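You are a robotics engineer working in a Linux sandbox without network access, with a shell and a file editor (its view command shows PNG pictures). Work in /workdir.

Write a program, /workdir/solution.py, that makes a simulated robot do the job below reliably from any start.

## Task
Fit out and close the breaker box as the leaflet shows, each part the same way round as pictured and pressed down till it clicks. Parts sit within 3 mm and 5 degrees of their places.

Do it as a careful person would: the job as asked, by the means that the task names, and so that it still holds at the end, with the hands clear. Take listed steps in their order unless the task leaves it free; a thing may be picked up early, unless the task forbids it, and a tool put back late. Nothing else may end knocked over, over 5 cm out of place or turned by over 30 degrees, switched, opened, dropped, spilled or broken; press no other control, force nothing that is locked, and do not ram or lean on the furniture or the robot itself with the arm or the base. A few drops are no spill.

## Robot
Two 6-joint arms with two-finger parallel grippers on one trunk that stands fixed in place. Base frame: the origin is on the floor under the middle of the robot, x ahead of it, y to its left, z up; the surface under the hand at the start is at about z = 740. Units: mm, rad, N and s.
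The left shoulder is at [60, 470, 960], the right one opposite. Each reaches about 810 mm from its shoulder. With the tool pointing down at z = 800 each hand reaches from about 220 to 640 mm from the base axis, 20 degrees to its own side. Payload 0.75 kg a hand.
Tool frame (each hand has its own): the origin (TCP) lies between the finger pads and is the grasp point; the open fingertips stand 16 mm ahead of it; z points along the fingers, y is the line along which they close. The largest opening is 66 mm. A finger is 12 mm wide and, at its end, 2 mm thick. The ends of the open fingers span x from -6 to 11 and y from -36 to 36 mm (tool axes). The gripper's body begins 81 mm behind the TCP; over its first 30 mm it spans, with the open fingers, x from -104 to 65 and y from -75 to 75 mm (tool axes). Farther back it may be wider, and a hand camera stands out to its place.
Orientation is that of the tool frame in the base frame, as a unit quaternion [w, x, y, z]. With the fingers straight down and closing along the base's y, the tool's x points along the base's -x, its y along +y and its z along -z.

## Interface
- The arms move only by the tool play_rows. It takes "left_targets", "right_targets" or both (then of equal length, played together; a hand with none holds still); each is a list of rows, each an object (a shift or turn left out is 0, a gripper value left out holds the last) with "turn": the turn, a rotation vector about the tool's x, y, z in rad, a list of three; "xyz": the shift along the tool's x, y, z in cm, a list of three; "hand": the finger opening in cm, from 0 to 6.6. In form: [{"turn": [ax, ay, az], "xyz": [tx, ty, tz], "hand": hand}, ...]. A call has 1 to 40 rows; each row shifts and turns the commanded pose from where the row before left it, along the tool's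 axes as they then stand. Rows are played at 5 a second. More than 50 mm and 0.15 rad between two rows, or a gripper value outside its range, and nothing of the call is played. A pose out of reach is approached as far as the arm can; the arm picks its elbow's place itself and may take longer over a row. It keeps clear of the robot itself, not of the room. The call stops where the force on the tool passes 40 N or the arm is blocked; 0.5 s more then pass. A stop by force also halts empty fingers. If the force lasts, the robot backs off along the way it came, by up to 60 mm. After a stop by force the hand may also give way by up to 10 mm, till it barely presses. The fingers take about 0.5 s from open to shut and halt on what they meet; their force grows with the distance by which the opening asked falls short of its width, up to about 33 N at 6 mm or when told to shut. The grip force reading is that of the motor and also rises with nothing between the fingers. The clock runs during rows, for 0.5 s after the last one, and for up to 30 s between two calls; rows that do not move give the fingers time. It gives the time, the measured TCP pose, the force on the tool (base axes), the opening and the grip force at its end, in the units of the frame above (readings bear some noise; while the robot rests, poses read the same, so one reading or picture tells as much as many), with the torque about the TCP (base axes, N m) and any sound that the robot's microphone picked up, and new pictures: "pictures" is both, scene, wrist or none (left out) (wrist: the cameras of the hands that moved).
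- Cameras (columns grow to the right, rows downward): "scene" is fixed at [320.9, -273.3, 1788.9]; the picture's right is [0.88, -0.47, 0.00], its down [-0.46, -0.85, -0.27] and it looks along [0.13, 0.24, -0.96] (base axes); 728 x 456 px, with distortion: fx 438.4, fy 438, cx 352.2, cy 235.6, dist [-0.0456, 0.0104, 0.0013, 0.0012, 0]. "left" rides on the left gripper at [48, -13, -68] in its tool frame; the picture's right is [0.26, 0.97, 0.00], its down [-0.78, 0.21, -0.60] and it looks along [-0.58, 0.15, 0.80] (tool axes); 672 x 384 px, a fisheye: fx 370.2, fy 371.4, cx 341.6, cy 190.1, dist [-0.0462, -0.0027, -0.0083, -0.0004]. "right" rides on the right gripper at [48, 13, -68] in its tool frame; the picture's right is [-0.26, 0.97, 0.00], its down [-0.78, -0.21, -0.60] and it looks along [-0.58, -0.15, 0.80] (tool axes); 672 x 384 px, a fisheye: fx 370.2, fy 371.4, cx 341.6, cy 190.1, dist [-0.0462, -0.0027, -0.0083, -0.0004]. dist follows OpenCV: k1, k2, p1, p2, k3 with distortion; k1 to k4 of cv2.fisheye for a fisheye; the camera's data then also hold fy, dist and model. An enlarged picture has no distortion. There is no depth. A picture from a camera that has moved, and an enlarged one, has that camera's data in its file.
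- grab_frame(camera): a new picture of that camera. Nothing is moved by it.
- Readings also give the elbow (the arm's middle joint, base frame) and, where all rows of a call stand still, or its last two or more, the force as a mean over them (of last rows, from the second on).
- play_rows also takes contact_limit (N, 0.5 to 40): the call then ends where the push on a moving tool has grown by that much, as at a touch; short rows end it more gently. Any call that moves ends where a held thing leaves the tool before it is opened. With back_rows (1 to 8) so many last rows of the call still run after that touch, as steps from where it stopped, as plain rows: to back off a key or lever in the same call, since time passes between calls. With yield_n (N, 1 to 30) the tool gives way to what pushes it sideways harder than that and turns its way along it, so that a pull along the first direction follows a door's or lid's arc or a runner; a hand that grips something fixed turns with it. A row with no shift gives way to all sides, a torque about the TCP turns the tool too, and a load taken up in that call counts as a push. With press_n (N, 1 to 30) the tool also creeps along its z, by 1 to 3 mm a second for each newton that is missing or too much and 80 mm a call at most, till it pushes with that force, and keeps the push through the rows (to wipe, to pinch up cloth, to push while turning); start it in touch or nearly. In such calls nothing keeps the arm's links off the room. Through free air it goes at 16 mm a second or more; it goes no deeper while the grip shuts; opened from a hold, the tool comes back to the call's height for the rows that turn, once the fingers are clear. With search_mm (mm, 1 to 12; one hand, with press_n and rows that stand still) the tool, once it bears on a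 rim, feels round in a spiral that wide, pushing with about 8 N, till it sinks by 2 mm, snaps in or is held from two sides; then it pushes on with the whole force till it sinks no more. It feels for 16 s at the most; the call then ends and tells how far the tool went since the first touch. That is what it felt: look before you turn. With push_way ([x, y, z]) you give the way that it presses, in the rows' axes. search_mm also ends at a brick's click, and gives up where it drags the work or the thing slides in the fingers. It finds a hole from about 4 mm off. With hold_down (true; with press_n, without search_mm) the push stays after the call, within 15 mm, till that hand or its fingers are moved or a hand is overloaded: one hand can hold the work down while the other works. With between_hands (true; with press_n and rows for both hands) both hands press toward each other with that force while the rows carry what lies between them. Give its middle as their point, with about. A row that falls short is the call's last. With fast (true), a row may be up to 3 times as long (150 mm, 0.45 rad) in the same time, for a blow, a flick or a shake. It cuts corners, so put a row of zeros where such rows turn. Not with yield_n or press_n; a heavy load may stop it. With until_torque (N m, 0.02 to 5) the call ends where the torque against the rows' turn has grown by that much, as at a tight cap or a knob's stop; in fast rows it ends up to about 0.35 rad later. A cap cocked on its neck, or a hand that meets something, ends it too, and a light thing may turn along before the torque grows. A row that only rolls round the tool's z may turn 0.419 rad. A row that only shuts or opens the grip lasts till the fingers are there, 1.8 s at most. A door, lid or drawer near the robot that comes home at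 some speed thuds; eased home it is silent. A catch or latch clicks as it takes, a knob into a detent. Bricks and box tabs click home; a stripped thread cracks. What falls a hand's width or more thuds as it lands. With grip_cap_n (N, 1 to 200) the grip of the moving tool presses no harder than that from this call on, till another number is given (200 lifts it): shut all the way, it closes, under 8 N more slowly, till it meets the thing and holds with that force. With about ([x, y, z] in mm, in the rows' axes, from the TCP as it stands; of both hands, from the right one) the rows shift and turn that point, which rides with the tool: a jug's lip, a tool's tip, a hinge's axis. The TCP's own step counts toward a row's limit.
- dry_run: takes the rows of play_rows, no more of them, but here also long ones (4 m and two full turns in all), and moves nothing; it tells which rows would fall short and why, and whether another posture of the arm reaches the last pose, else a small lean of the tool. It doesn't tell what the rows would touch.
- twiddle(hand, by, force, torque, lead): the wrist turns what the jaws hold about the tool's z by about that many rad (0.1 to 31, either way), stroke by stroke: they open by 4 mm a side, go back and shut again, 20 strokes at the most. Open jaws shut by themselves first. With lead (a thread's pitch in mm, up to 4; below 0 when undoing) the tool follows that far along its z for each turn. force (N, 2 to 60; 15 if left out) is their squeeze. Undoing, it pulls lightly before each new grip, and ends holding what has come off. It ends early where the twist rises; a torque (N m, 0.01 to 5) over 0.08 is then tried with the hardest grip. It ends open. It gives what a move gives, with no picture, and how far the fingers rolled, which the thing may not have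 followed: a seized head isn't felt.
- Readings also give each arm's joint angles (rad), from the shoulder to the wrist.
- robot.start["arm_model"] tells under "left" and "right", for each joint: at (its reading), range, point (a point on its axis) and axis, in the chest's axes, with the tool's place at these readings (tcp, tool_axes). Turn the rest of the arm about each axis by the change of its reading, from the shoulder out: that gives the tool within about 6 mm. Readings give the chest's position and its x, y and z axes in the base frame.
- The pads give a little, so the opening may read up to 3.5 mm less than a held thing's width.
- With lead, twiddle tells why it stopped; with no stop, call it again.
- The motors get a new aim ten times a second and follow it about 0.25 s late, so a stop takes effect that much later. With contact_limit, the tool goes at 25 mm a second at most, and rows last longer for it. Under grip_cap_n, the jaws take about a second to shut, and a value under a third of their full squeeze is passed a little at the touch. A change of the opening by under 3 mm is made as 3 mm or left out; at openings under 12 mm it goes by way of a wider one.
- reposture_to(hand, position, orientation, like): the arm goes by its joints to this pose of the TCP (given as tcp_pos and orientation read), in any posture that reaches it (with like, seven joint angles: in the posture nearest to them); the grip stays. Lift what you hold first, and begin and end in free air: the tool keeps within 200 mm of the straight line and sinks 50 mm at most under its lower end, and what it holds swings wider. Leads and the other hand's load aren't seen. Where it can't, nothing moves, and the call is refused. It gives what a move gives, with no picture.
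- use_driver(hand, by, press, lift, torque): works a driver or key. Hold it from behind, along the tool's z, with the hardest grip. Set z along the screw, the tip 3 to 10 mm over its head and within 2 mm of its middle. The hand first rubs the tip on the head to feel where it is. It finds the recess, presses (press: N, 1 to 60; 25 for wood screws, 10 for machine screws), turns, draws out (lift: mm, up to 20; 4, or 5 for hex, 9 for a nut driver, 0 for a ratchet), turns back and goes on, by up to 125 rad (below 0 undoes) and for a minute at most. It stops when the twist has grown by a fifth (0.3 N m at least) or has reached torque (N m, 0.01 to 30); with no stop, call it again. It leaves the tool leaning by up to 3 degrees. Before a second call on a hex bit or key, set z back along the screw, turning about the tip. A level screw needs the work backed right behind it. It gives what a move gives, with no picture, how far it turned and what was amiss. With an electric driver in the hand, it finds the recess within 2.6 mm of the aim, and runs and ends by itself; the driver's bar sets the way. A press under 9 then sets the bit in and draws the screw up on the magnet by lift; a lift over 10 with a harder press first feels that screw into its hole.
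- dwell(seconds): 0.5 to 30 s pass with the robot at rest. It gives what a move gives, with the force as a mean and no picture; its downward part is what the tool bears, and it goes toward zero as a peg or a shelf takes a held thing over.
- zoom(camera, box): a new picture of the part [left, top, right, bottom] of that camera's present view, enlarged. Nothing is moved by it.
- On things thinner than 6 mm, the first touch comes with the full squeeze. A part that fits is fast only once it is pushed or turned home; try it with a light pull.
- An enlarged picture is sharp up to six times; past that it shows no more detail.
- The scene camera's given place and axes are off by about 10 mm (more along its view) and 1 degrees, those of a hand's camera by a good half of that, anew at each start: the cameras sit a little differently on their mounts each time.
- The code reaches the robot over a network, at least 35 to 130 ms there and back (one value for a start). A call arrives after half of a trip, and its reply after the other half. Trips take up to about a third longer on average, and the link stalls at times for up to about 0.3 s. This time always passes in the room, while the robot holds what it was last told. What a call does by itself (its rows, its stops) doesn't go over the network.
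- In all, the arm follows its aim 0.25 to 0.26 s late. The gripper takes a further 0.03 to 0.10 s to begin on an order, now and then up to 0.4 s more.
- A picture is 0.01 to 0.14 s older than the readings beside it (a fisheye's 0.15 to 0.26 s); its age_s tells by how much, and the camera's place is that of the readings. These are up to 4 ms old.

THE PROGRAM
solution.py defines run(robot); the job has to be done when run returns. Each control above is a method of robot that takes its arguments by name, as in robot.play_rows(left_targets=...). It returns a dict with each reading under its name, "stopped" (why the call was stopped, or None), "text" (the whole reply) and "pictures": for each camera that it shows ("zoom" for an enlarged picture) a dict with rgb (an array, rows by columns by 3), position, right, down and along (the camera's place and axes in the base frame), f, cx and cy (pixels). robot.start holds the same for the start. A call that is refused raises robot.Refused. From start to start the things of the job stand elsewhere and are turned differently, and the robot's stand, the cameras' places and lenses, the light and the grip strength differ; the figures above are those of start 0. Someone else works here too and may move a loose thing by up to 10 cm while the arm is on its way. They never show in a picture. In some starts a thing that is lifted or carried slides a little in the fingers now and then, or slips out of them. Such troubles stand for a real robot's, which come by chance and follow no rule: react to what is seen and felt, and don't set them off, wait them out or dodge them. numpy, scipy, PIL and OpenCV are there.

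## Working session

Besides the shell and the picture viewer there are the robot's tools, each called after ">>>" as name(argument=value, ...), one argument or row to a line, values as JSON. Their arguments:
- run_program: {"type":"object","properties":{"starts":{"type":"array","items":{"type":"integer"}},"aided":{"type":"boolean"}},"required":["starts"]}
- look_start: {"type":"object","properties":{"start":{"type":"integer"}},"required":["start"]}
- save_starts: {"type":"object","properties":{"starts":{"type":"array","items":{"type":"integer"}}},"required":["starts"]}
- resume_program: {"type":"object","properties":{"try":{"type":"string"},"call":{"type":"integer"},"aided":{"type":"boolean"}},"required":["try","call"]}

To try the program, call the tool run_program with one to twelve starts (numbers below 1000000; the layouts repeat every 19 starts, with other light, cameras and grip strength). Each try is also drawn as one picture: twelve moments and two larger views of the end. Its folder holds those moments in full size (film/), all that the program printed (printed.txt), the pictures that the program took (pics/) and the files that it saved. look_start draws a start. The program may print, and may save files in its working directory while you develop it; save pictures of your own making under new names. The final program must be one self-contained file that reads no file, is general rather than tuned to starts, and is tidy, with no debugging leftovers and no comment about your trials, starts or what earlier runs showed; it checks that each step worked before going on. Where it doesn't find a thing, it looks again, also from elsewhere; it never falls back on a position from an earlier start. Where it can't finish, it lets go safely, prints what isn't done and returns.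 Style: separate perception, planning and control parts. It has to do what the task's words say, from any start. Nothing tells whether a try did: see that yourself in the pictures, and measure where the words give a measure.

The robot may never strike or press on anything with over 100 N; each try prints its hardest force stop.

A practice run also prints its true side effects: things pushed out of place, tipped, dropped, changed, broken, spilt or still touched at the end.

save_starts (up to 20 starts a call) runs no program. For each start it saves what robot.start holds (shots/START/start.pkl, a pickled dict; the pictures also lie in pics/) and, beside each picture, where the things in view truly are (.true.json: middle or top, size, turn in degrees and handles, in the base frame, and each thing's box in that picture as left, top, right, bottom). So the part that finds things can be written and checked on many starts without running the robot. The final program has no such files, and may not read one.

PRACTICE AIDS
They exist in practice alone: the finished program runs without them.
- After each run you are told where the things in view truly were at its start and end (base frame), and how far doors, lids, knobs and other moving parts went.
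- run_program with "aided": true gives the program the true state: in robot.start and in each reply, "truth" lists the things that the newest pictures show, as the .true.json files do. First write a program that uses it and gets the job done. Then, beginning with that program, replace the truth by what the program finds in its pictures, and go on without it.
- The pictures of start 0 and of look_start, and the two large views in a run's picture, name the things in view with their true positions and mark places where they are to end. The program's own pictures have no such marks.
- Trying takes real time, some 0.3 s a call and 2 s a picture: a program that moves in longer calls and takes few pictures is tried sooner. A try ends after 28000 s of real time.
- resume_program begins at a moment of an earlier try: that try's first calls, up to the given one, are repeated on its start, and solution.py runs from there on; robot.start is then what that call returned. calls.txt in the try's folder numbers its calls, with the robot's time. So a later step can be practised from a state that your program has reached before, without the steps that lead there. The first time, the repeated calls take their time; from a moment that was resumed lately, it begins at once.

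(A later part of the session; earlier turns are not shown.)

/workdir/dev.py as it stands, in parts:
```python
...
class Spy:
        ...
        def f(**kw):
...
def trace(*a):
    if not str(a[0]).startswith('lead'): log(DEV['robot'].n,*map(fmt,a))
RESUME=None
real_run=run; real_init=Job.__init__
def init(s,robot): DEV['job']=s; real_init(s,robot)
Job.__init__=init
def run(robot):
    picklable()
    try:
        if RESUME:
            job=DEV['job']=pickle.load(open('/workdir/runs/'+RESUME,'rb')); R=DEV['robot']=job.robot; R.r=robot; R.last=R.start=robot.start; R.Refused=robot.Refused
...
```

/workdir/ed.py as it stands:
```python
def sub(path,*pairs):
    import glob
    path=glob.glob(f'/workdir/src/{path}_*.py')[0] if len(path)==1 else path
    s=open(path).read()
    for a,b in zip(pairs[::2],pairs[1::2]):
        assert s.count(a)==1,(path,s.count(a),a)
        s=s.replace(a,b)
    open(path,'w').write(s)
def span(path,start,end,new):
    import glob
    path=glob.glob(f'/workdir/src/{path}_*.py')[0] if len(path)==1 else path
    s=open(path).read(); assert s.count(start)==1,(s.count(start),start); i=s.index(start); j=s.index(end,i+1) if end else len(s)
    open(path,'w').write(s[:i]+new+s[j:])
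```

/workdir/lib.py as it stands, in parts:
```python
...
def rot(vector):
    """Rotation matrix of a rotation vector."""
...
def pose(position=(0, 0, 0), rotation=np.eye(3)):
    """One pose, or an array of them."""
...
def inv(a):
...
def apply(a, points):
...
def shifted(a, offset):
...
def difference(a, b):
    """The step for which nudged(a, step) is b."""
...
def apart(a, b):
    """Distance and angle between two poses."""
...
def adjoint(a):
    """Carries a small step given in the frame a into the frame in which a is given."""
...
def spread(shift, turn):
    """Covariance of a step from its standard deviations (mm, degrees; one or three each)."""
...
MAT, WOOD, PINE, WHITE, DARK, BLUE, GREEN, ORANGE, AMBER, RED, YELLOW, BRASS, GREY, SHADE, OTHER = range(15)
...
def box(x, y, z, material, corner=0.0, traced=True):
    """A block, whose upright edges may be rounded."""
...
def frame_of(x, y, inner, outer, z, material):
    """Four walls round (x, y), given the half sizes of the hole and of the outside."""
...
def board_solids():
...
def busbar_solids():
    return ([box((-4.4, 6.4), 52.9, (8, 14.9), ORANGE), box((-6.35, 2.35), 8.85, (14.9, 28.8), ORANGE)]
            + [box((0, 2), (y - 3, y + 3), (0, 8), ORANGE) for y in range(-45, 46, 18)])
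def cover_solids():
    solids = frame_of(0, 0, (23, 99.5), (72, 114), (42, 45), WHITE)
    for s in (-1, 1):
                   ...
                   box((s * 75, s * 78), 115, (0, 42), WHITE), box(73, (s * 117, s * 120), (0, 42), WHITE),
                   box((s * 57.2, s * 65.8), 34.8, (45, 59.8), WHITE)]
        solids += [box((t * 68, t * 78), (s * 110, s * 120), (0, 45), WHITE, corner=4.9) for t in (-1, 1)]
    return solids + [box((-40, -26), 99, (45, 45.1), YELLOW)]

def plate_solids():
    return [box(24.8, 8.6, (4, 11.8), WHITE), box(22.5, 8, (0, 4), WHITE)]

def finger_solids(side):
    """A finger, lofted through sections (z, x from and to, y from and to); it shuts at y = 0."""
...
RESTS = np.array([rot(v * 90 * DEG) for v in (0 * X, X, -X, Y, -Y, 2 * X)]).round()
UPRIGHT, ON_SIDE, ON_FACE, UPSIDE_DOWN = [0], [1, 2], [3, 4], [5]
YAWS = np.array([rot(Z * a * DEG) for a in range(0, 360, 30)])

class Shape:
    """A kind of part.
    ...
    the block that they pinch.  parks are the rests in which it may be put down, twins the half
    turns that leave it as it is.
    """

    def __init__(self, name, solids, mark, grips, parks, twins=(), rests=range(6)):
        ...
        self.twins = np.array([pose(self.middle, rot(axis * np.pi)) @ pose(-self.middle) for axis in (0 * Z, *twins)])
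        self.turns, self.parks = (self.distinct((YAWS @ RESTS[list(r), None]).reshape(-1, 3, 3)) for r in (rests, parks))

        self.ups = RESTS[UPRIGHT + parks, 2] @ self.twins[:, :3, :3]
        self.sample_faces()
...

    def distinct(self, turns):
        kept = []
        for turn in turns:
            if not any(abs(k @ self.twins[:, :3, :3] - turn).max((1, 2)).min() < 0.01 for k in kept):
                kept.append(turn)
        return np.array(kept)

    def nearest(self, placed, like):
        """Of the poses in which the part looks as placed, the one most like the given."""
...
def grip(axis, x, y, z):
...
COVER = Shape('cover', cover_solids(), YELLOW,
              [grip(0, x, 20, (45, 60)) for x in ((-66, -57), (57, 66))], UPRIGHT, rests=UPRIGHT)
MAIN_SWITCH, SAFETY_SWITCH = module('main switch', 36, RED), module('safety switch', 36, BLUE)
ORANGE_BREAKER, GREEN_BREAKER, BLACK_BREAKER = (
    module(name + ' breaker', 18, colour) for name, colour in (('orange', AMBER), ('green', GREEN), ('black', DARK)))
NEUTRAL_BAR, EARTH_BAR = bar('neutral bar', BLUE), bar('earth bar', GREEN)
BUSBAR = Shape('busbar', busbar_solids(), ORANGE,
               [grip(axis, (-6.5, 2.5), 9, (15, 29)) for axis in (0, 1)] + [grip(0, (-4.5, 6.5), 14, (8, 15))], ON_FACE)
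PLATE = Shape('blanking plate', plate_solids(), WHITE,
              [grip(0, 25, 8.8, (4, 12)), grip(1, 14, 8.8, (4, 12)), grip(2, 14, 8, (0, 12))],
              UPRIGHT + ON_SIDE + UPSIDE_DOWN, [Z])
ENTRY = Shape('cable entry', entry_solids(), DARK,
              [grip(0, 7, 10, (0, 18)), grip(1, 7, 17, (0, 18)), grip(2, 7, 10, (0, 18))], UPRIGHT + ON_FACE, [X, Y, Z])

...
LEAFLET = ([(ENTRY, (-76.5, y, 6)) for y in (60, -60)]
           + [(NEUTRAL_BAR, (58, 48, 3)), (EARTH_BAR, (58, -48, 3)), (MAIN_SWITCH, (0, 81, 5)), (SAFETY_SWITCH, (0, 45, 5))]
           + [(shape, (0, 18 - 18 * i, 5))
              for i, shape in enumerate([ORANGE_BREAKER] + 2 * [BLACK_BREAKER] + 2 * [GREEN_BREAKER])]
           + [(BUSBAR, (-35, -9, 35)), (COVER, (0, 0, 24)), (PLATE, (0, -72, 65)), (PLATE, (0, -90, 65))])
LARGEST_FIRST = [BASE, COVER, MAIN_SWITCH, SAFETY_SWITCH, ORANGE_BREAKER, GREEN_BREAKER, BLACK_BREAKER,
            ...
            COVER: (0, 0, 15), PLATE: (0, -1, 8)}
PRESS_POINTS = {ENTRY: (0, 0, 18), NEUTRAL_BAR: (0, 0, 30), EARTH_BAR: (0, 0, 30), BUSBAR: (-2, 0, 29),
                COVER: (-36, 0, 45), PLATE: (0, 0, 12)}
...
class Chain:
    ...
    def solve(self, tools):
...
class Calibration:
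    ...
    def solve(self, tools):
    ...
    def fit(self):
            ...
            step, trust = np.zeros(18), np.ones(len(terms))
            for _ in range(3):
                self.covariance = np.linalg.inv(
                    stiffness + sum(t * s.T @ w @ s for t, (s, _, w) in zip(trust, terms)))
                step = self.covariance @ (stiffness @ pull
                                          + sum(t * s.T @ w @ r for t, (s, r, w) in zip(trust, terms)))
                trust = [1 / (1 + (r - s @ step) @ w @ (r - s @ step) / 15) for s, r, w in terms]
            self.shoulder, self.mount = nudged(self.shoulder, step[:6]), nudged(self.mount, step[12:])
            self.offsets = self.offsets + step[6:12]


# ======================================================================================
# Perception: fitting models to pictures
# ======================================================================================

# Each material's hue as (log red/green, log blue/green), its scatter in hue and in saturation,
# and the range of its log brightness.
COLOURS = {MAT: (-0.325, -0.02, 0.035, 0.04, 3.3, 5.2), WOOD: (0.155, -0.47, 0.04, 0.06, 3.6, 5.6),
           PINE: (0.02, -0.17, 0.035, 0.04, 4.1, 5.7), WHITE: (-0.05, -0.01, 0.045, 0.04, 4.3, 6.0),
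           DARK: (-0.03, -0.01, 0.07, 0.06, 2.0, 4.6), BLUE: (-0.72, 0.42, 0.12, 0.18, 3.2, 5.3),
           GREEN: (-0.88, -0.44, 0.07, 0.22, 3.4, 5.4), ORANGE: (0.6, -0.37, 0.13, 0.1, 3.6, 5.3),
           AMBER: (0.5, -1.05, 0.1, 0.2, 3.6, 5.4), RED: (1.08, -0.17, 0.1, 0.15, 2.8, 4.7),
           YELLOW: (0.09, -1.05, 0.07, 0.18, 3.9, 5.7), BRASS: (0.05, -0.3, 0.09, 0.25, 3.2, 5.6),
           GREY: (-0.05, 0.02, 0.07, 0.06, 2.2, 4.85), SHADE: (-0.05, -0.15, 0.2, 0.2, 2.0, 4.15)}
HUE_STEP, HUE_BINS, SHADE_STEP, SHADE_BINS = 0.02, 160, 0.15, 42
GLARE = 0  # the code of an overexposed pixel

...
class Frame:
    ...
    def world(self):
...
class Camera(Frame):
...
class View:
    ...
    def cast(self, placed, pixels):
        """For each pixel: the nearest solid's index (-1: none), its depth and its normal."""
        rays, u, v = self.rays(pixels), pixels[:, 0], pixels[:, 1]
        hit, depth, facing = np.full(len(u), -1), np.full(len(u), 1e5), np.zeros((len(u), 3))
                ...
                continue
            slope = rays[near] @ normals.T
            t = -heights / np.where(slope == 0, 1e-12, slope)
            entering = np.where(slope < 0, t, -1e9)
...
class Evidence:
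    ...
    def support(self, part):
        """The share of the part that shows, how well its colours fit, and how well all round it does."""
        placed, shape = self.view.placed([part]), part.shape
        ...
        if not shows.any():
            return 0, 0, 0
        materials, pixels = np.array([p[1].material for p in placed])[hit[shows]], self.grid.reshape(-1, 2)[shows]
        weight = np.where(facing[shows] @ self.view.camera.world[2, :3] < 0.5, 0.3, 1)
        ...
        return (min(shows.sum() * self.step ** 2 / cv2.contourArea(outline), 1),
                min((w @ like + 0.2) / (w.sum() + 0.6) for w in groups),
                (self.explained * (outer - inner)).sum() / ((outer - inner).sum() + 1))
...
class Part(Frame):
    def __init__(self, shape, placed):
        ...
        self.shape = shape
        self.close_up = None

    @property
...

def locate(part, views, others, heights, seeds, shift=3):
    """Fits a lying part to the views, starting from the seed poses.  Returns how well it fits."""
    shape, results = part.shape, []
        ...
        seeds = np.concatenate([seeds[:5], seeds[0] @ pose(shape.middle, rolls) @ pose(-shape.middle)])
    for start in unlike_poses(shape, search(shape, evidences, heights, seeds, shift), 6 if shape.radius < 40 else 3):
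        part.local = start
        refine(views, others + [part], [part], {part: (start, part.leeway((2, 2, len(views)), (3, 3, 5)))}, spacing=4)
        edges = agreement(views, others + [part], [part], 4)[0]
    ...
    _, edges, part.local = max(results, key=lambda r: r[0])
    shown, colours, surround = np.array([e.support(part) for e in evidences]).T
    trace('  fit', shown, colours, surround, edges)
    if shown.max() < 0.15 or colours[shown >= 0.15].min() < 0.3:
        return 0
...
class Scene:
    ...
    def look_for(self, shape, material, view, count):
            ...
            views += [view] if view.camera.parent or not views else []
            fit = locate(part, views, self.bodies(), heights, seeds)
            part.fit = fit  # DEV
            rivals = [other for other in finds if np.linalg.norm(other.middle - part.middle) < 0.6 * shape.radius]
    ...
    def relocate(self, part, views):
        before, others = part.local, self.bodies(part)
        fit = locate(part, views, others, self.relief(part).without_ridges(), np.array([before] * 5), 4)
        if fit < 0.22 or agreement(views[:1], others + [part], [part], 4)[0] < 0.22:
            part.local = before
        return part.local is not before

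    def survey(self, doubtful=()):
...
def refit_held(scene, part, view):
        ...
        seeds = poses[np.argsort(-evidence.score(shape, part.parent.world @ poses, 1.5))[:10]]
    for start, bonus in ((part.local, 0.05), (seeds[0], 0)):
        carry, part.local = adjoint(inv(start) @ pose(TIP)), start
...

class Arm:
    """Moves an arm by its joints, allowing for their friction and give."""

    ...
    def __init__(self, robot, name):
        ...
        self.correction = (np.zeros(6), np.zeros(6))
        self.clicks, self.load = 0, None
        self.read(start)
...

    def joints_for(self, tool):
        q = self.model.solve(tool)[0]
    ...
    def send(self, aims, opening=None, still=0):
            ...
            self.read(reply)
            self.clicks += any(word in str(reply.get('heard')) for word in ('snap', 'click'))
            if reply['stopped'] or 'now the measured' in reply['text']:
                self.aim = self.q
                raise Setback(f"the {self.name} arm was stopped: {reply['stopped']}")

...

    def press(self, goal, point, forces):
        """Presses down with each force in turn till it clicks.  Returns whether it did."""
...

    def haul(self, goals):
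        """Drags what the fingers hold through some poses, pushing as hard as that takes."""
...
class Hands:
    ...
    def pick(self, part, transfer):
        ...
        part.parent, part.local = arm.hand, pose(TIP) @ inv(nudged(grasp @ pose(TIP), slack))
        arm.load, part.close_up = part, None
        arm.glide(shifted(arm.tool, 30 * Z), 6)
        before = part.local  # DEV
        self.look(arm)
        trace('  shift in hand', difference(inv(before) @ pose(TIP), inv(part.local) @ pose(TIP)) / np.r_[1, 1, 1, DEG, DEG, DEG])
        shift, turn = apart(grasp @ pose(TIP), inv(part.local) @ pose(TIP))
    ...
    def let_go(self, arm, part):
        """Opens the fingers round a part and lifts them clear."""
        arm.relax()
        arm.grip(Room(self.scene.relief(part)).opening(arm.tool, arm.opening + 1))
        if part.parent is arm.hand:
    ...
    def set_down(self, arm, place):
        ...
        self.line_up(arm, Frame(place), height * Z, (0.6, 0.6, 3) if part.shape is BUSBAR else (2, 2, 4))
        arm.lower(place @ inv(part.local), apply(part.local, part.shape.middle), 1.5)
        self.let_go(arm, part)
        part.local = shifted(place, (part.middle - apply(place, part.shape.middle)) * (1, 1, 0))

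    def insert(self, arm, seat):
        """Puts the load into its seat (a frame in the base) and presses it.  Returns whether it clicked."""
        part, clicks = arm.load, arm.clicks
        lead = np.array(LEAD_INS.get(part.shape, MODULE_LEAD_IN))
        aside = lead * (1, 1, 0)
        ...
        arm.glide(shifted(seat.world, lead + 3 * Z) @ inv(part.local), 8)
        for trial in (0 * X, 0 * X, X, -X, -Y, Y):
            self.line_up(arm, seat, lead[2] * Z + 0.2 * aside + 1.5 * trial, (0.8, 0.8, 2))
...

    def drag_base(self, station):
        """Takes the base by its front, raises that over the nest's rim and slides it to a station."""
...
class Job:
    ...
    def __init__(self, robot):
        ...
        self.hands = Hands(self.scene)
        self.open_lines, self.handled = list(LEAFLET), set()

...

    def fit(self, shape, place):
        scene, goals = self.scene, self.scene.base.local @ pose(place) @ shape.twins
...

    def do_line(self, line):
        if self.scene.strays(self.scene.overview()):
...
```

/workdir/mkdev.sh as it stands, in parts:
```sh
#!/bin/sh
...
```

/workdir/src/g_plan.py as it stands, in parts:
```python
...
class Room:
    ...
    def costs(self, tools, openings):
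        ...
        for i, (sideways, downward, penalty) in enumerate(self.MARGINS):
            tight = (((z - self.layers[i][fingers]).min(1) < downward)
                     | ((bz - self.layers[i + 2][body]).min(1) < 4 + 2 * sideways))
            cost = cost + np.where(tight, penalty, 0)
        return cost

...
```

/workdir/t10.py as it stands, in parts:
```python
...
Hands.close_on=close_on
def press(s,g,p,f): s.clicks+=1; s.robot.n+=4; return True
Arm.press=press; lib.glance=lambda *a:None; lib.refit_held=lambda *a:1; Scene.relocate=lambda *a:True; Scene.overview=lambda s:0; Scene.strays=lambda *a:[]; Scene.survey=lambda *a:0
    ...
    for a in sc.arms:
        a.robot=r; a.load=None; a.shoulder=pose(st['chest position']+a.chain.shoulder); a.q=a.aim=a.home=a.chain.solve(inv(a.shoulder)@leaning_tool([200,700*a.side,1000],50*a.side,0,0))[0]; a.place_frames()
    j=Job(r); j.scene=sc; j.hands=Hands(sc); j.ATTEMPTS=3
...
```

View /workdir/tmp/m.jpg

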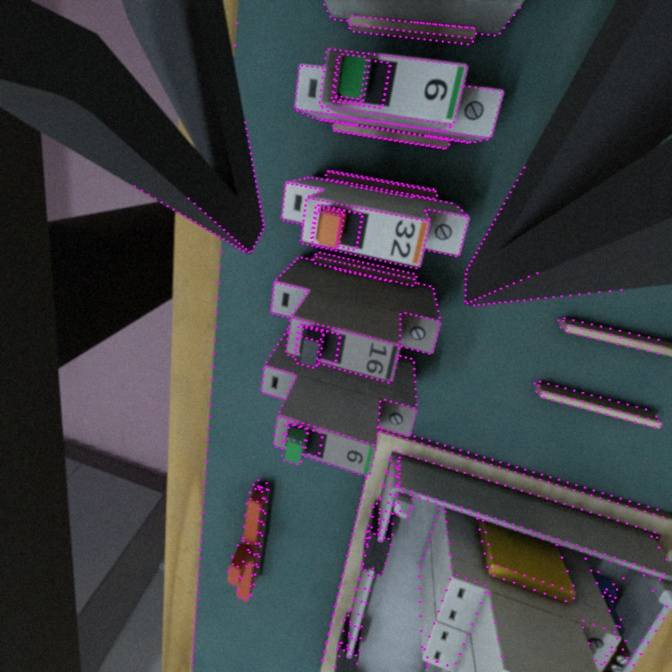

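```bash
cd /workdir; python3 - <<'E'
from util import *
show([cv2.imread(f'runs/018_start6/v{n:04d}.jpg')[...,::-1] for n in (694,698,663,834,838,871)],cols=3,scale=0.75)
E
grep -hE "shift in hand" runs/018_start6/log.txt | cut -c1-60 | sed -E 's/ +/ /g;s/shift in hand//' | tr '\n' ' '; grep -hE "^(694|698|834|838|865|871) +held" runs/018_start6/log.txt
```

```text
88  [ 0.9 0.1 0.3 0.3 0.8 -0.7] 124  [ 2. -0. 0.5 -0.1 0.5 0.2] 157  [-0.2 0.1 0.6 -0.6 0. 0.2] 184  [-0.2 -0.1 0.5 -0.2 0.6 0.4] 220  [ 1.1 0.1 -0.4 -0.2 0.7 -0.4] 244  [-0.3 0. 0.2 0.1 1.4 0.3] 281  [ 1.3 -0. 1.3 -0.7 -0.3 0.3] 320  [0.6 0.1 1. 0.3 0.1 0.8] 345  [ 0.4 -0.3 0.2 -0.8 -0.7 -0.7] 370  [ 0.2 0. 1.1 -0. -0.6 -0.7] 411  [ 0.9 -0.2 -0.4 0.4 -0.8 -0.6] 449  [ 0.1 -0.1 -0.6 -0. -0.1 0.2] 494  [ 1. -0. -1.1 -0.4 -0.1 -0.2] 529  [-0.1 0. -0.2 -0.2 -0.3 -0.6] 566  [ 0.6 -0.1 -0.8 0.6 -0.7 -0.9] 658  [0.2 0. 0. 0.2 0.5 0.3] 694  [-0.2 -0.2 0.6 2. 0.3 -0.6] 834  [ 0.4 0.5 0.6 -0.2 -0.3 0.1] 865  [-0.4 0.1 -0.4 -0. -1.6 0.3] 694   held 0.25 0.23 2.19 0.02
698   held 0.25 0.23 5.04 0.02
834   held 0.48 0.36 7.93 0.00
838   held 0.38 0.49 1.98 0.07
865   held 0.56 0.29 6.94 0.00
871   held 0.39 0.34 4.66 0.34
```

View /workdir/tmp/m.png

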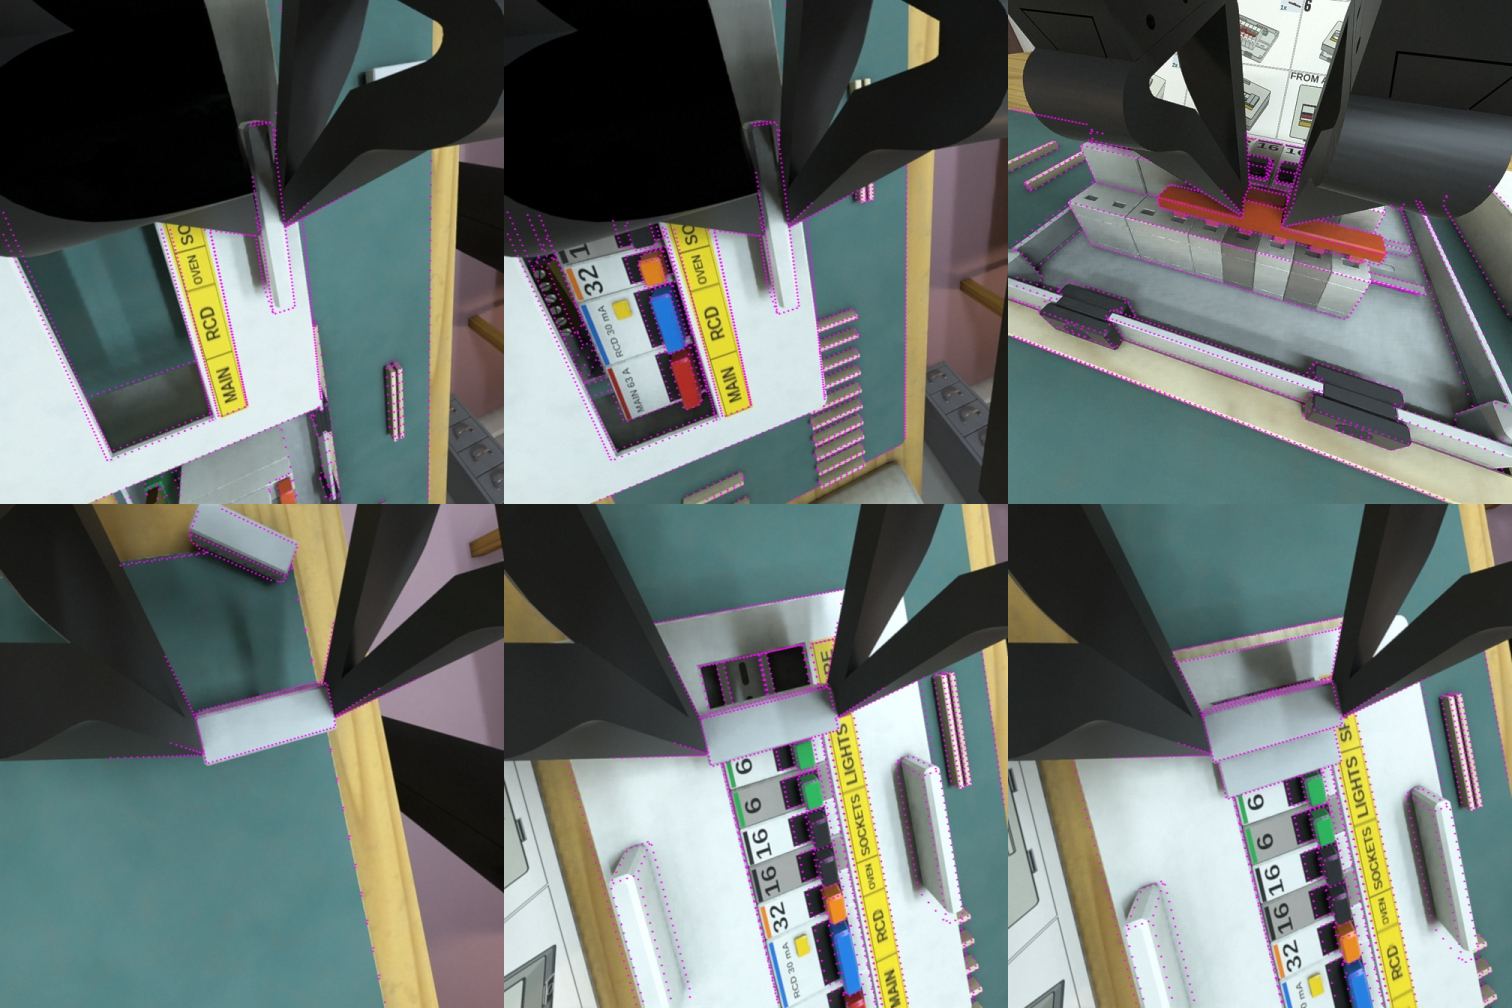

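```bash
cd /workdir && cat > rp.py <<'E'
# replay helpers
from t8 import *
import os
def snap(run,n):
    p=callpic(run,n); S=pickle.load(open(f'runs/{run}/s{n:04d}.pkl','rb')); cam=Camera(S['cam']); cam.tint=S['tint']
    parts=[Part(SH[s],w) for s,w,_ in S['parts']]
    for q,t in zip(parts,S['parts']): q.fixed=t[2]
    own=[a for a in S['arms'] if a[2]]
    if not own: return None
    T,o,_=own[0]; F=[Frame(T@pose(Y*s*o/2),None,finger_solids(s)) for s in(-1,1)]
    return View(p,cam),parts,[BOARD]+parts+F,T
BOARD=Frame(pose(),None,board_solids())
def snaps(run): return sorted(int(f[1:5]) for f in os.listdir('runs/'+run) if f[0]=='s' and f.endswith('.pkl') and f[1].isdigit())
E
cat > tmp/d3.py <<'E'
import sys; sys.path.insert(0,'.')
from rp import *
HOME={COVER:[(70,-280)],PLATE:[(-122,-325)],BUSBAR:[(-112,0)],NEUTRAL_BAR:[(-60,-205)],ENTRY:[(-122,-185),(-122,-250)],GREEN_BREAKER:[(-65,180),(-65,330)]}
D={s:[] for s in HOME}
for run in ('018_start6','018_start7','018_start1'):
    for n in snaps(run)[:60]:
        r=snap(run,n)
        if not r: continue
        v,parts,B,T=r
        for p in parts:
            for h in HOME.get(p.shape,[]):
                if np.linalg.norm(p.world[:3,3]-[*h,0])<3 and not p.fixed:
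                    p.local=pose([*h,0]); o=v.outline(B,[p],4)
                    if len(o)<15: continue
                    dist=o.in_camera()[:,2]; off,w=v.match(o,8); J=o.jacobian([p])[:,:3]; A=np.zeros((len(o),len(p.solids)*6))
                    for i in range(len(o)):
                        s=o.solid[i]; k=p.solids.index(s)
                        for j,b in enumerate((s.vertices.min(0),s.vertices.max(0))):
                            for ax in range(3):
                                if abs(o.point[i,ax]-b[ax])<1e-3: A[i,k*6+ax*2+j]=J[i,ax]
                    D[p.shape].append((A,off,w*(dist<300)))
for sh,L in D.items():
    A,off,w=[np.concatenate(c) for c in zip(*L)]; x=np.zeros(A.shape[1])
    for wd in (8,5,3,2,2):
        ww=w/(1+((off-A@x)/wd)**2)**2; H=A.T@(ww[:,None]*A)+np.eye(len(x))*3; x=np.linalg.solve(H,A.T@(ww*off))
    sd=np.sqrt(np.diag(np.linalg.inv(H))); print(sh.name,len(L))
    for k,s in enumerate(sh.solids):
        b=np.c_[s.vertices.min(0),s.vertices.max(0)].ravel(); print('  ',' '.join('%g%s'%(round(b[j],2),'>%.1f'%(b[j]+x[k*6+j]) if sd[k*6+j]<0.3 else '') for j in range(6)))
E
python3 tmp/d3.py
```

```text
cover 58
   -72 -23>-23.0 -114 114 42 45>46.2
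   -23 23 -114 -99.5 42 45
   23>22.5 72 -114 114 42>43.6 45>43.8
   -23 23 99.5>99.4 114 42 45>44.7
   -78>-77.9 -72 -115 115 42 45>45.0
   -73 73 -120 -114 42 45
   -78>-77.7 -75 -115 115 0>0.6 42
   -73 73 -120 -117 0 42
   -65.8>-66.8 -57.2>-57.4 -34.8>-34.4 34.8>34.1 45>45.2 59.8>60.5
   -78 -68 -120 -110 0 45
   68 78 -120 -110 0 45
   72 78>77.2 -115 115 42 45>46.1
   -73 73 114 120>120.2 42 45>44.7
   75 78 -115 115 0 42
   -73 73 117 120>119.7 0>0.3 42
   57.2>57.0 65.8>66.3 -34.8 34.8>34.5 45>47.0 59.8>60.9
   -78 -68 110 120 0 45
   68 78 110 120 0 45
   -40>-39.6 -26>-26.4 -99>-99.8 99>100.3 45>46.0 45.1>46.2
blanking plate 24
   -24.8>-24.8 24.8>25.2 -8.6>-8.3 8.6>8.5 4 11.8>12.3
   -22.5 22.5>22.3 -8 8>8.5 0>0.1 4
busbar 89
   -4.4>-3.1 6.4>7.1 -52.9>-52.9 52.9>53.0 8>7.6 14.9>15.0
   -6.35>-5.9 2.35>2.9 -8.85>-8.8 8.85>8.7 14.9>15.9 28.8>29.1
   0 2 -48 -42 0 8
   0 2 -30 -24 0 8
   0 2 -12 -6 0 8
   0 2 6 12 0 8
   0 2 24 30 0 8
   0 2 42 48 0 8
neutral bar 41
   -5.85>-5.5 5.85>6.2 -25.85>-25.7 25.85>25.7 0>0.8 21.8>21.6
   -4>-3.3 4>4.4 -24>-23.8 24>23.6 21.8>22.3 30>29.9
cable entry 19
   -6.8>-6.8 -2.2>-2.0 -16.8>-16.8 16.8>16.9 0.2>1.3 17.8>17.7
   2.2>2.1 6.8>6.7 -16.8>-16.8 16.8>16.7 0.2 17.8>18.4
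   -2.2>-1.9 2.2>2.1 -13>-13.0 13>13.0 0.2 17.8>18.4
   -6.9>-6.7 6.9>5.8 -6.6 6.6 2.4 15.6
green breaker 69
   -41>-40.9 41>41.1 -8.9>-8.8 8.9>8.8 6>4.7 38>38.4
   -22.5>-22.2 22.5>22.5 -8.9>-8.8 8.9>8.8 38 64>64.4
   -41>-40.9 -18 -8.9>-8.7 8.9>8.8 0>0.7 6
   18 41>41.1 -8.9>-8.6 8.9>8.8 0>0.7 6
   -18.5>-16.8 -1>0.9 -6.9>-6.5 6.9>6.8 64>64.7 64.1>64.8
   -16.3>-15.2 -7.7>-6.8 -6.1>-6.1 6.1>6.2 64>64.4 70.5>70.9
```

```bash
cd /workdir && cat > tmp/d3.py <<'E'
import sys; sys.path.insert(0,'.')
from rp import *
def solids(P):
    T,U,wx,wy,h0,h1,hl,H,l0,l1,ly,ox,oy=P
    s_=frame_of(0,0,(wx,wy),(72,114),(U,T),WHITE)
    for s in(-1,1):
        s_+=[box((s*72,s*ox),115,(U,T),WHITE),box(73,(s*114,s*oy),(U,T),WHITE),box((s*75,s*ox),115,(0,U),WHITE),box(73,(s*117,s*oy),(0,U),WHITE),box((s*h0,s*h1),hl,(T,H),WHITE)]
        s_+=[box((t*68,t*ox),(s*110,s*oy),(0,T),WHITE,corner=4.5) for t in(-1,1)]
    return s_+[box((l0,l1),ly,(T,T+.1),YELLOW)]
P=np.array([46,43,23,99.5,57.2,66.5,34.5,60.3,-40,-26,99.5,78,120.]); V=[]
for run in ('018_start6','018_start7'):
    for n in snaps(run):
        if run=='018_start7' and n>250 or 260<n<680 or 700<n<800: continue
        r=snap(run,n)
        if not r: continue
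        v,parts,B,T=r; c=[p for p in parts if p.shape is COVER][0]; held=690<n<800
        if not held: c.local=pose([55,0,24] if n>800 else [70,-280,0])
        if len(v.outline(B,[c]))>150: V.append((n,v,B,c,held,v.camera.local,c.local))
print([v[0] for v in V])
for it in range(4):
    S=solids(P); dS=[solids(P+0.01*e) for e in np.eye(len(P))]; H=np.eye(len(P))*0.5; g=np.zeros(len(P))
    for n,v,B,c,held,cam0,c0 in V:
        c.solids=S; fr=c if held else v.camera; pr=(c0,spread(3,3)) if held else (cam0,spread(.7,.2)); tr=[c] if held else [c,BOARD]
        refine([v],B,tr,{fr:pr},(8,5,3)); o=v.outline(B,tr,5); off,w=v.match(o,8 if it<2 else 4); w=w/(1+(off/(4 if it<2 else 2))**2)**2*np.bincount(o.edge)[o.edge]**-0.4
        J=o.jacobian([c])[:,:3]; A=np.zeros((len(o),len(P)))
        for k,s in enumerate(S):
            m=o.solid==s; lo,hi=s.vertices.min(0),s.vertices.max(0); u=(o.point[m]-lo)/(hi-lo)
            for j in range(len(P)):
                l,h=dS[j][k].vertices.min(0),dS[j][k].vertices.max(0); A[m,j]=((l+u*(h-l)-o.point[m])*J[m]).sum(1)*100
        C=o.jacobian([fr]); K=np.linalg.inv(C.T@(w[:,None]*C)+np.linalg.inv(pr[1])); AC=A.T@(w[:,None]*C)
        H+=A.T@(w[:,None]*A)-AC@K@AC.T; g+=A.T@(w*off)-AC@K@(C.T@(w*off)+np.linalg.inv(pr[1])@difference(fr.local,pr[0]))
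        if it==3 and n>680: print(n,difference(pr[0],fr.local)*np.r_[1,1,1,57,57,57],agreement([v],B,[c]))
    P=P+np.linalg.solve(H,g); print(P)
print(np.sqrt(np.diag(np.linalg.inv(H))))
for n,v,B,c,*_ in V: c.solids=solids(P)
show([overlay(v,B,[c],1,5) for n,v,B,c,*_ in V if n in(685,838)],cols=2)
E
python3 tmp/d3.py
```

```text
[48, 68, 174, 184, 210, 220, 685, 694, 698, 838, 871, 45, 56, 65, 175, 183]
[ 45.29  43.09  23.08  99.15  58.01  66.8   34.49  60.34 -39.45 -26.47  99.68  77.87 119.89]
[ 45.13  43.39  23.04  99.01  58.68  66.95  34.58  60.26 -39.46 -26.48  99.74  77.93 119.89]
[ 45.09  43.4   23.    98.91  58.77  66.86  34.68  60.33 -39.48 -26.53  99.73  78.01 119.94]
685 [ 0.02  0.26  0.18  0.05  0.09 -0.12] (0.4882635900026837, 470)
694 [ 1.31  1.8  -1.76  0.4   0.89  1.48] (0.4865614185596028, 509)
698 [ 1.3   1.71 -2.08  0.61  1.06  1.76] (0.5131214310740911, 497)
838 [ 0.43 -0.19 -0.74 -0.07  0.03 -0.04] (0.4524328443479568, 455)
871 [ 0.33 -0.5  -0.65 -0.05  0.04 -0.05] (0.4372290923569875, 353)
[ 45.04  43.38  22.98  98.87  58.8   66.77  34.74  60.35 -39.49 -26.54  99.72  78.05 119.95]
[0.09 0.12 0.05 0.12 0.09 0.08 0.09 0.11 0.06 0.07 0.15 0.07 0.11]
```

View /workdir/tmp/m.png

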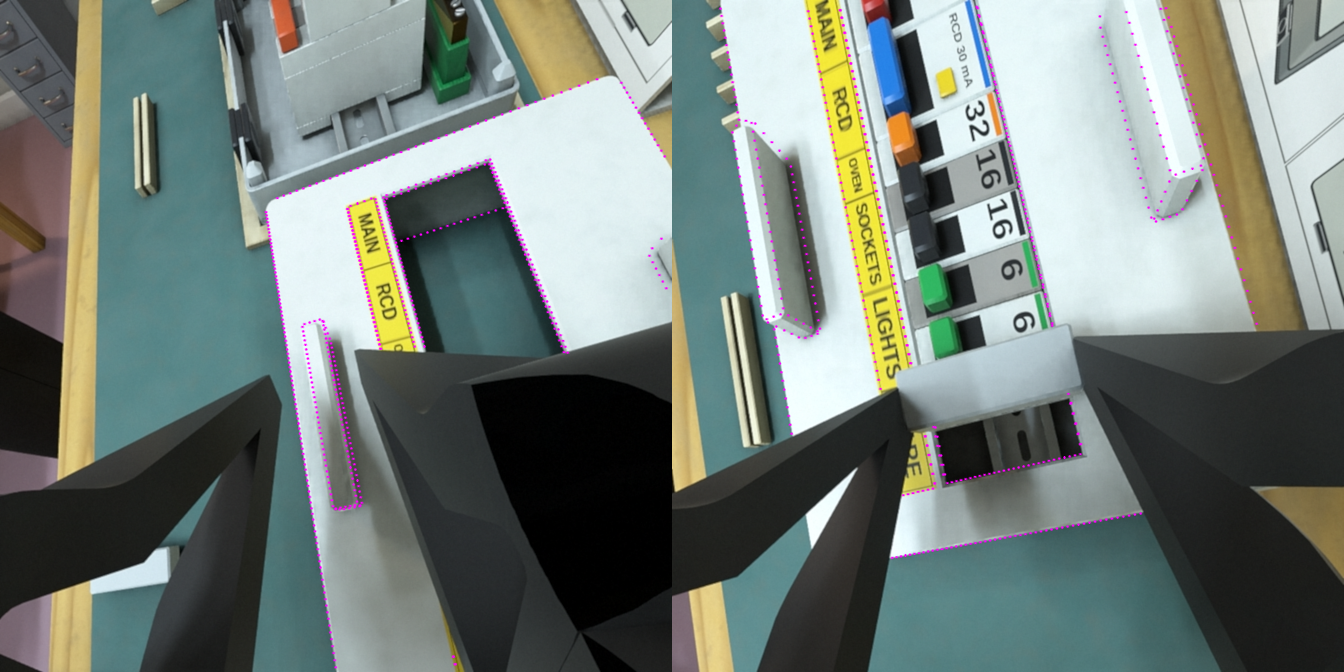

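```bash
cd /workdir && grep -h heard runs/018_start*/log.txt | grep -oE "heard: [^']*" | sort | uniq -c; python3 - <<'E'
from ed import *
sub('b',"frame_of(0, 0, (23, 99.5)","frame_of(0, 0, (23, 99.1)","box((s * 57.2, s * 65.8), 34.8, (45, 59.8), WHITE)","box((s * 59.7, s * 67.3), 34.7, (45, 60), WHITE)","box((-40, -26), 99, (45","box((-39.5, -26.5), 99.6, (45",
"((-66, -57), (57, 66))","((-67.5, -59.5), (59.5, 67.5))","box(24.8, 8.6, (4, 11.8), WHITE), box(22.5, 8, (0, 4), WHITE)","box(24.8, 8.4, (3, 11.8), WHITE), box(22.4, 8.2, (0, 3), WHITE)",
"(PLATE, (0, -72, 65)), (PLATE, (0, -90, 65))","(PLATE, (0, -72, 66)), (PLATE, (0, -90, 66))","box((-4.4, 6.4), 52.9","box((-3.9, 6.4), 52.9",
"UPRIGHT + ON_FACE, [X, Y, Z])","UPRIGHT + ON_FACE + UPSIDE_DOWN, [X, Y, Z])",
"""    turns that leave it as it is.
""","""    turns that leave its look as it is, and swaps those of them in which it also fits.
""","""        self.turns, self.parks = (self.distinct((YAWS @ RESTS[list(r), None]).reshape(-1, 3, 3)) for r in (rests, parks))

""","""        self.swaps = self.twins[self.twins[:, 2, 2] > 0]
        self.turns, self.parks = distinct_turns(rests, self.twins), distinct_turns(parks, self.swaps)
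""","""    def distinct(self, turns):
        kept = []
        for turn in turns:
            if not any(abs(k @ self.twins[:, :3, :3] - turn).max((1, 2)).min() < 0.01 for k in kept):
                kept.append(turn)
        return np.array(kept)

""","","class Shape:",'''def distinct_turns(rests, twins):
    kept = []
    for turn in (YAWS @ RESTS[list(rests), None]).reshape(-1, 3, 3):
        if not any(abs(k @ twins[:, :3, :3] - turn).max((1, 2)).min() < 0.01 for k in kept):
            kept.append(turn)
    return np.array(kept)


class Shape:''')
s=open('src/g_plan.py').read().replace('.twins','.swaps'); open('src/g_plan.py','w').write(s)
sub('g','''            tight = (((z - self.layers[i][fingers]).min(1) < downward)
                     | ((bz - self.layers[i + 2][body]).min(1) < 4 + 2 * sideways))
            cost = cost + np.where(tight, penalty, 0)
''','''            tight = ((z - self.layers[i][fingers] < downward).sum(1)
                     + 2 * (bz - self.layers[i + 2][body] < 4 + 2 * sideways).sum(1))
            cost = cost + np.where(tight > 0, penalty * np.minimum(0.5 + tight / 12, 1.6), 0)
''')
sub('d',"""            slope = rays[near] @ normals.T
            t = -heights /""","""            slope = rays[near] @ np.float32(normals.T)
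            t = np.float32(-heights) /""","rays, u, v = self.rays(pixels), pixels[:, 0]","rays, u, v = np.float32(self.rays(pixels)), pixels[:, 0]")
sub('e','''"""The share of the part that shows, how well its colours fit, and how well all round it does."""''','''"""The share of the part that shows, and how well its mark, its body and all round it fit in colour."""''',"return 0, 0, 0\n","return 0, 0, 0, 0\n",
"min((w @ like + 0.2) / (w.sum() + 0.6) for w in groups),","*[(w @ like + 0.2) / (w.sum() + 0.6) for w in groups],",
"heights, seeds, shift=3):\n    \"\"\"Fits a lying part to the views, starting from the seed poses.  Returns how well it fits.\"\"\"","heights, seeds, known):\n    \"\"\"Fits a lying part to the views, starting from the seed poses.  Returns how well it fits.\n\n    Unless it is known already, it has to show its mark.\n    \"\"\"",
"search(shape, evidences, heights, seeds, shift), 6","search(shape, evidences, heights, seeds, 3 + known), 6","part.leeway((2, 2, len(views)), (3, 3, 5))","part.leeway((2, 2, 0.6), (3, 3, 5))",
"shown, colours, surround = np.array","shown, mark, body, surround = np.array","trace('  fit', shown, colours,","trace('  fit', shown, mark, body,",
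"colours[shown >= 0.15].min() < 0.3:","(body if known else np.minimum(mark, body))[shown >= 0.15].min() < 0.3 - 0.1 * known:",
"        self.close_up = None\n","        self.close_up = self.gripped = None\n")
sub('f',"fit = locate(part, views, self.bodies(), heights, seeds)\n","fit = locate(part, views, self.bodies(), heights, seeds, False)\n            part.local = max(part.local @ shape.twins, key=lambda placed: placed[2, 2])\n",
"""np.array([before] * 5), 4)
        if fit < 0.22 or agreement(views[:1], others + [part], [part], 4)[0] < 0.22:
            part.local = before
        return part.local is not before
""","""np.array([before] * 5), True)
        found = min(fit, agreement(views[:1], others + [part], [part], 4)[0]) > 0.22
        part.local = part.shape.nearest(part.local, before) if found else before
        return found
""")
span('f',"    for start, bonus in ((part.local, 0.05)",None,'''    for start, play in ((part.gripped, 0.6), (part.gripped, 3), (seeds[0], 1.5)):
        carry, part.local = adjoint(inv(start) @ pose(TIP)), start
        leeway = carry @ spread((play, 0.4, play), (1, 2 + play, 1)) @ carry.T
        refine([view], others + [part], [part], {part: (start, leeway)}, (12, 8, 5, 3, 2) if play < 2 else (24, 16, 8, 5, 3, 2))
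        results.append((agreement([view], others + [part], [part])[0], part.local))
    trace('  held', *[r[0] for r in results], *[apart(part.gripped, r[1])[0] for r in results])
    (fit, part.local), slipped = results[0], max(results[1:], key=lambda r: r[0])
    if slipped[0] > 1.25 * fit + 0.03:
        fit, part.local = slipped
        part.gripped = part.local
    return fit
''')
sub('h',"""            self.clicks += any(word in str(reply.get('heard')) for word in ('snap', 'click'))
""","""            self.listen(str(reply.get('heard')))
""","    def joints_for(self",'''    def listen(self, sounds):
        """Counts the parts that click home, less those that pop out again."""
        self.clicks += sounds.count('snap') + sounds.count('click') - sounds.count('pop')
        self.pops += [apply(self.tool, TIP)] * sounds.count('pop')

    def joints_for(self''',"self.clicks, self.load = 0, None","self.clicks, self.pops, self.load = 0, [], None",
"""raise Setback(f"the {self.name} arm was stopped: {reply['stopped']}")""","""raise Stopped(f"the {self.name} arm was stopped: {reply['stopped']}")""",
'''class Arm:
''','''class Stopped(Setback):
    """A move was cut short."""


class Arm:
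''')
span('h',"    def press(self","    def haul(",'''    def work_in(self, goal, point):
        """Lowers the load into a seat, circling under a light push where it catches.  Returns whether it went in."""
        self.lower(goal, point, 2)
        for radius, force in ((0, 6), (1.5, 6), (2.5, 7), (3.5, 8), (1.5, 10), (3, 11)):
            height = self.miss(goal, point)[2]
            if height < 2:
                break
            offsets = [radius * rot(Z * a)[0] for a in np.arange(9 if radius else 0) * np.pi / 4] + [0 * X]
            self.follow([self.joints_for(shifted(goal, o + (height - 1) * Z)) for o in offsets], push=(-force * Z, point))
            trace('  wiggle', radius, self.miss(goal, point), self.force, self.opening)
            if 4 < self.miss(goal, point)[2] < height - 2:
                self.lower(goal, point, 2)
        return self.miss(goal, point)[2] < 4

    def press(self, goal, point, hardest, clicks):
        """Presses down harder and harder till the count of clicks has passed the given one."""
        for force in np.linspace(10, hardest, round((hardest - 10) / 4) + 1):
            if self.clicks > clicks:
                break
            target = shifted(goal, (self.miss(goal, point)[2] - 1) * Z)
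            try:
                self.follow([self.step_to(target, point)], push=(-force * Z, point), still=1)
            except Stopped:
                break
            trace('  press', force, self.miss(goal, point), self.force, self.opening)
        self.relax()

''')
sub('i',"""        arm.load, part.close_up = part, None
""","""        arm.load, part.close_up, part.gripped = part, None, part.local
""","""        arm.relax()
        arm.grip(Room(""","""        arm.grip(Room(""","""        arm.lower(place @ inv(part.local), apply(part.local, part.shape.middle), 1.5)
""","""        goal, point = place @ inv(part.local), apply(part.local, part.shape.middle)
        if part.shape is BUSBAR:
            arm.work_in(goal, point)
        else:
            arm.lower(goal, point, 1.5)
        arm.relax()
""")
span('i',"    def insert(self","        lead = ",'''    def insert(self, arm, seat):
        """Puts the load into its seat (a frame in the base), presses it and lets go."""
        part, clicks = arm.load, arm.clicks
''')
span('i',"        for trial in (0 * X","    def drag_base",'''        for _ in range(3):
            self.line_up(arm, seat, lead[2] * Z + 0.2 * aside, (0.8, 0.8, 2.5))
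            goal, point = seat.world @ inv(part.local), part.local[:3, 3]
            if arm.work_in(goal, point) or arm.clicks > clicks:
                break
            arm.relax()
            arm.glide(shifted(goal, (lead[2] + 3) * Z), 5)
        else:
            raise Setback(f'the {part.shape.name} does not go into its seat')
        arm.press(goal, point, {COVER: 10, PLATE: 22}.get(part.shape, 30), clicks)
        self.let_go(arm, part)
        part.local = seat.world

    def press_home(self, part, spot):
        """Presses on a spot of a seated part with the fingertips, where they can get at it."""
        arm, tool, _, cost = plan_touch(self.scene, apply(part.world, spot))
        if np.isfinite(cost):
            height, clicks = self.hover(arm, tool, 0), arm.clicks
            self.look(arm)
            arm.settle(shifted(tool, height * Z), TIP, (1, 1, 4), 6)
            arm.lower(tool, TIP, 7)
            arm.press(tool, TIP, 33, clicks)
            self.withdraw(arm)

''')
span('j',"    def fit(self, shape, place):","    def do_line",'''    def secure(self, part):
        """Presses on a part, and on any that has popped out, till all have clicked.  Returns whether they have."""
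        scene = self.scene
        fitted, pops = [p for p in scene.parts if p.parent is scene.base], [at for arm in scene.arms for at in arm.pops]
        suspects = [part] + sorted(fitted if pops else [], key=lambda p: np.linalg.norm(pops - p.middle, axis=1).min())[:4]
        touches = [(p, spot) for p in suspects + [part] * bool(pops) for spot in PRESS_SPOTS.get(p.shape, MODULE_SPOTS)]
        while sum(arm.clicks for arm in scene.arms) <= len(fitted):
            if not touches:
                return False
            self.hands.press_home(*touches.pop(0))
        for arm in scene.arms:
            arm.pops = []
        return True

    def fit(self, shape, place):
        scene, goals = self.scene, self.scene.base.local @ pose(place) @ shape.swaps
        if not scene.loose(shape):
            raise Setback(f'no {shape.name} is to be seen')
        transfers = {p: Transfer(Room(scene.relief(p)), scene.arms, shape, goals, True) for p in scene.loose(shape)}
        part = min(transfers, key=lambda p: transfers[p].take(p.world).cost)
        if abs(part.local[2, 2]) < 0.7 and part not in self.tried:
            part.local = min(part.local @ shape.twins, key=lambda placed: transfers[part].take(placed).cost)
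        arm, goal = self.carry(part, transfers[part])
        seat = Frame(shape.nearest(pose(place), goal), scene.base)
        self.hands.insert(arm, seat)
        self.tried.add(part)
        if not self.secure(part):
            # A cable entry looks the same upside down, and only the missing click gives that away.
            part.local = min(part.local @ shape.twins, key=lambda placed: placed[2, 2])
            raise Setback(f'the {shape.name} does not click')
        part.parent, part.local = scene.base, seat.local

''')
sub('j',"self.open_lines, self.handled = list(LEAFLET), set()","self.open_lines, self.handled, self.tried = list(LEAFLET), set(), set()")
span('b',"PRESS_POINTS = {",None,'''PRESS_SPOTS = {ENTRY: [(0, 0, 18)], NEUTRAL_BAR: [(0, 0, 30)], EARTH_BAR: [(0, 0, 30)], BUSBAR: [(-2, 0, 29)],
               COVER: [(-36, 0, 45), (36, 0, 45), (-36, 70, 45), (-36, -70, 45)], PLATE: [(0, 0, 12), (8, 0, 12)]}
MODULE_LEAD_IN, MODULE_SPOTS = (0, -5, 10), [(10, 0, 64)]
''')
sub('dev.py',"RESUME=None\n","""RESUME=None
JL=open('joints.txt','w'); real_send=Arm.send
def send(s,aims,opening=None,still=0):
    q0,a0=s.q,s.aim
    try: real_send(s,aims,opening,still)
    finally: print(s.robot.n,s.side,sys._getframe(2).f_code.co_name,len(aims),still,int(s.load is not None),*['%.4f'%v for v in np.r_[q0,a0,s.aim,s.q,s.force]],file=JL,flush=True)
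Arm.send=send
""")
sub('t10.py',"def press(s,g,p,f):","def press(s,g,p,f,c):","a.load=None;","a.load=None; a.pops=[];")
E
./mkdev.sh; OPENBLAS_NUM_THREADS=1 python3 t10.py 9 13 & OPENBLAS_NUM_THREADS=1 /usr/bin/env bash -c "python3 -c \"
import runpy,sys,resource
sys.argv=['t4','0','9']; runpy.run_path('t4.py',run_name='__main__'); print(resource.getrusage(0).ru_maxrss//1024)\""; wait; free -m
```

```text
      1 heard: pop
     23 heard: snap
0 ag 0.45 zooms 41 14s minfit 0.24  [] black [-18.  -1.   1.] t2/0 f0.24
9 ag 0.34 zooms 40 14s minfit 0.33  [] blanking [-1. -0.  0.] t176/0 f0.51
266
9 calls 743 t 1242 cpu 24
13 calls 697 t 1067 cpu 14
               total        used        free      shared  buff/cache   available
Mem:            3984         335        3379          13         497        3649
Swap:              0           0           0
```

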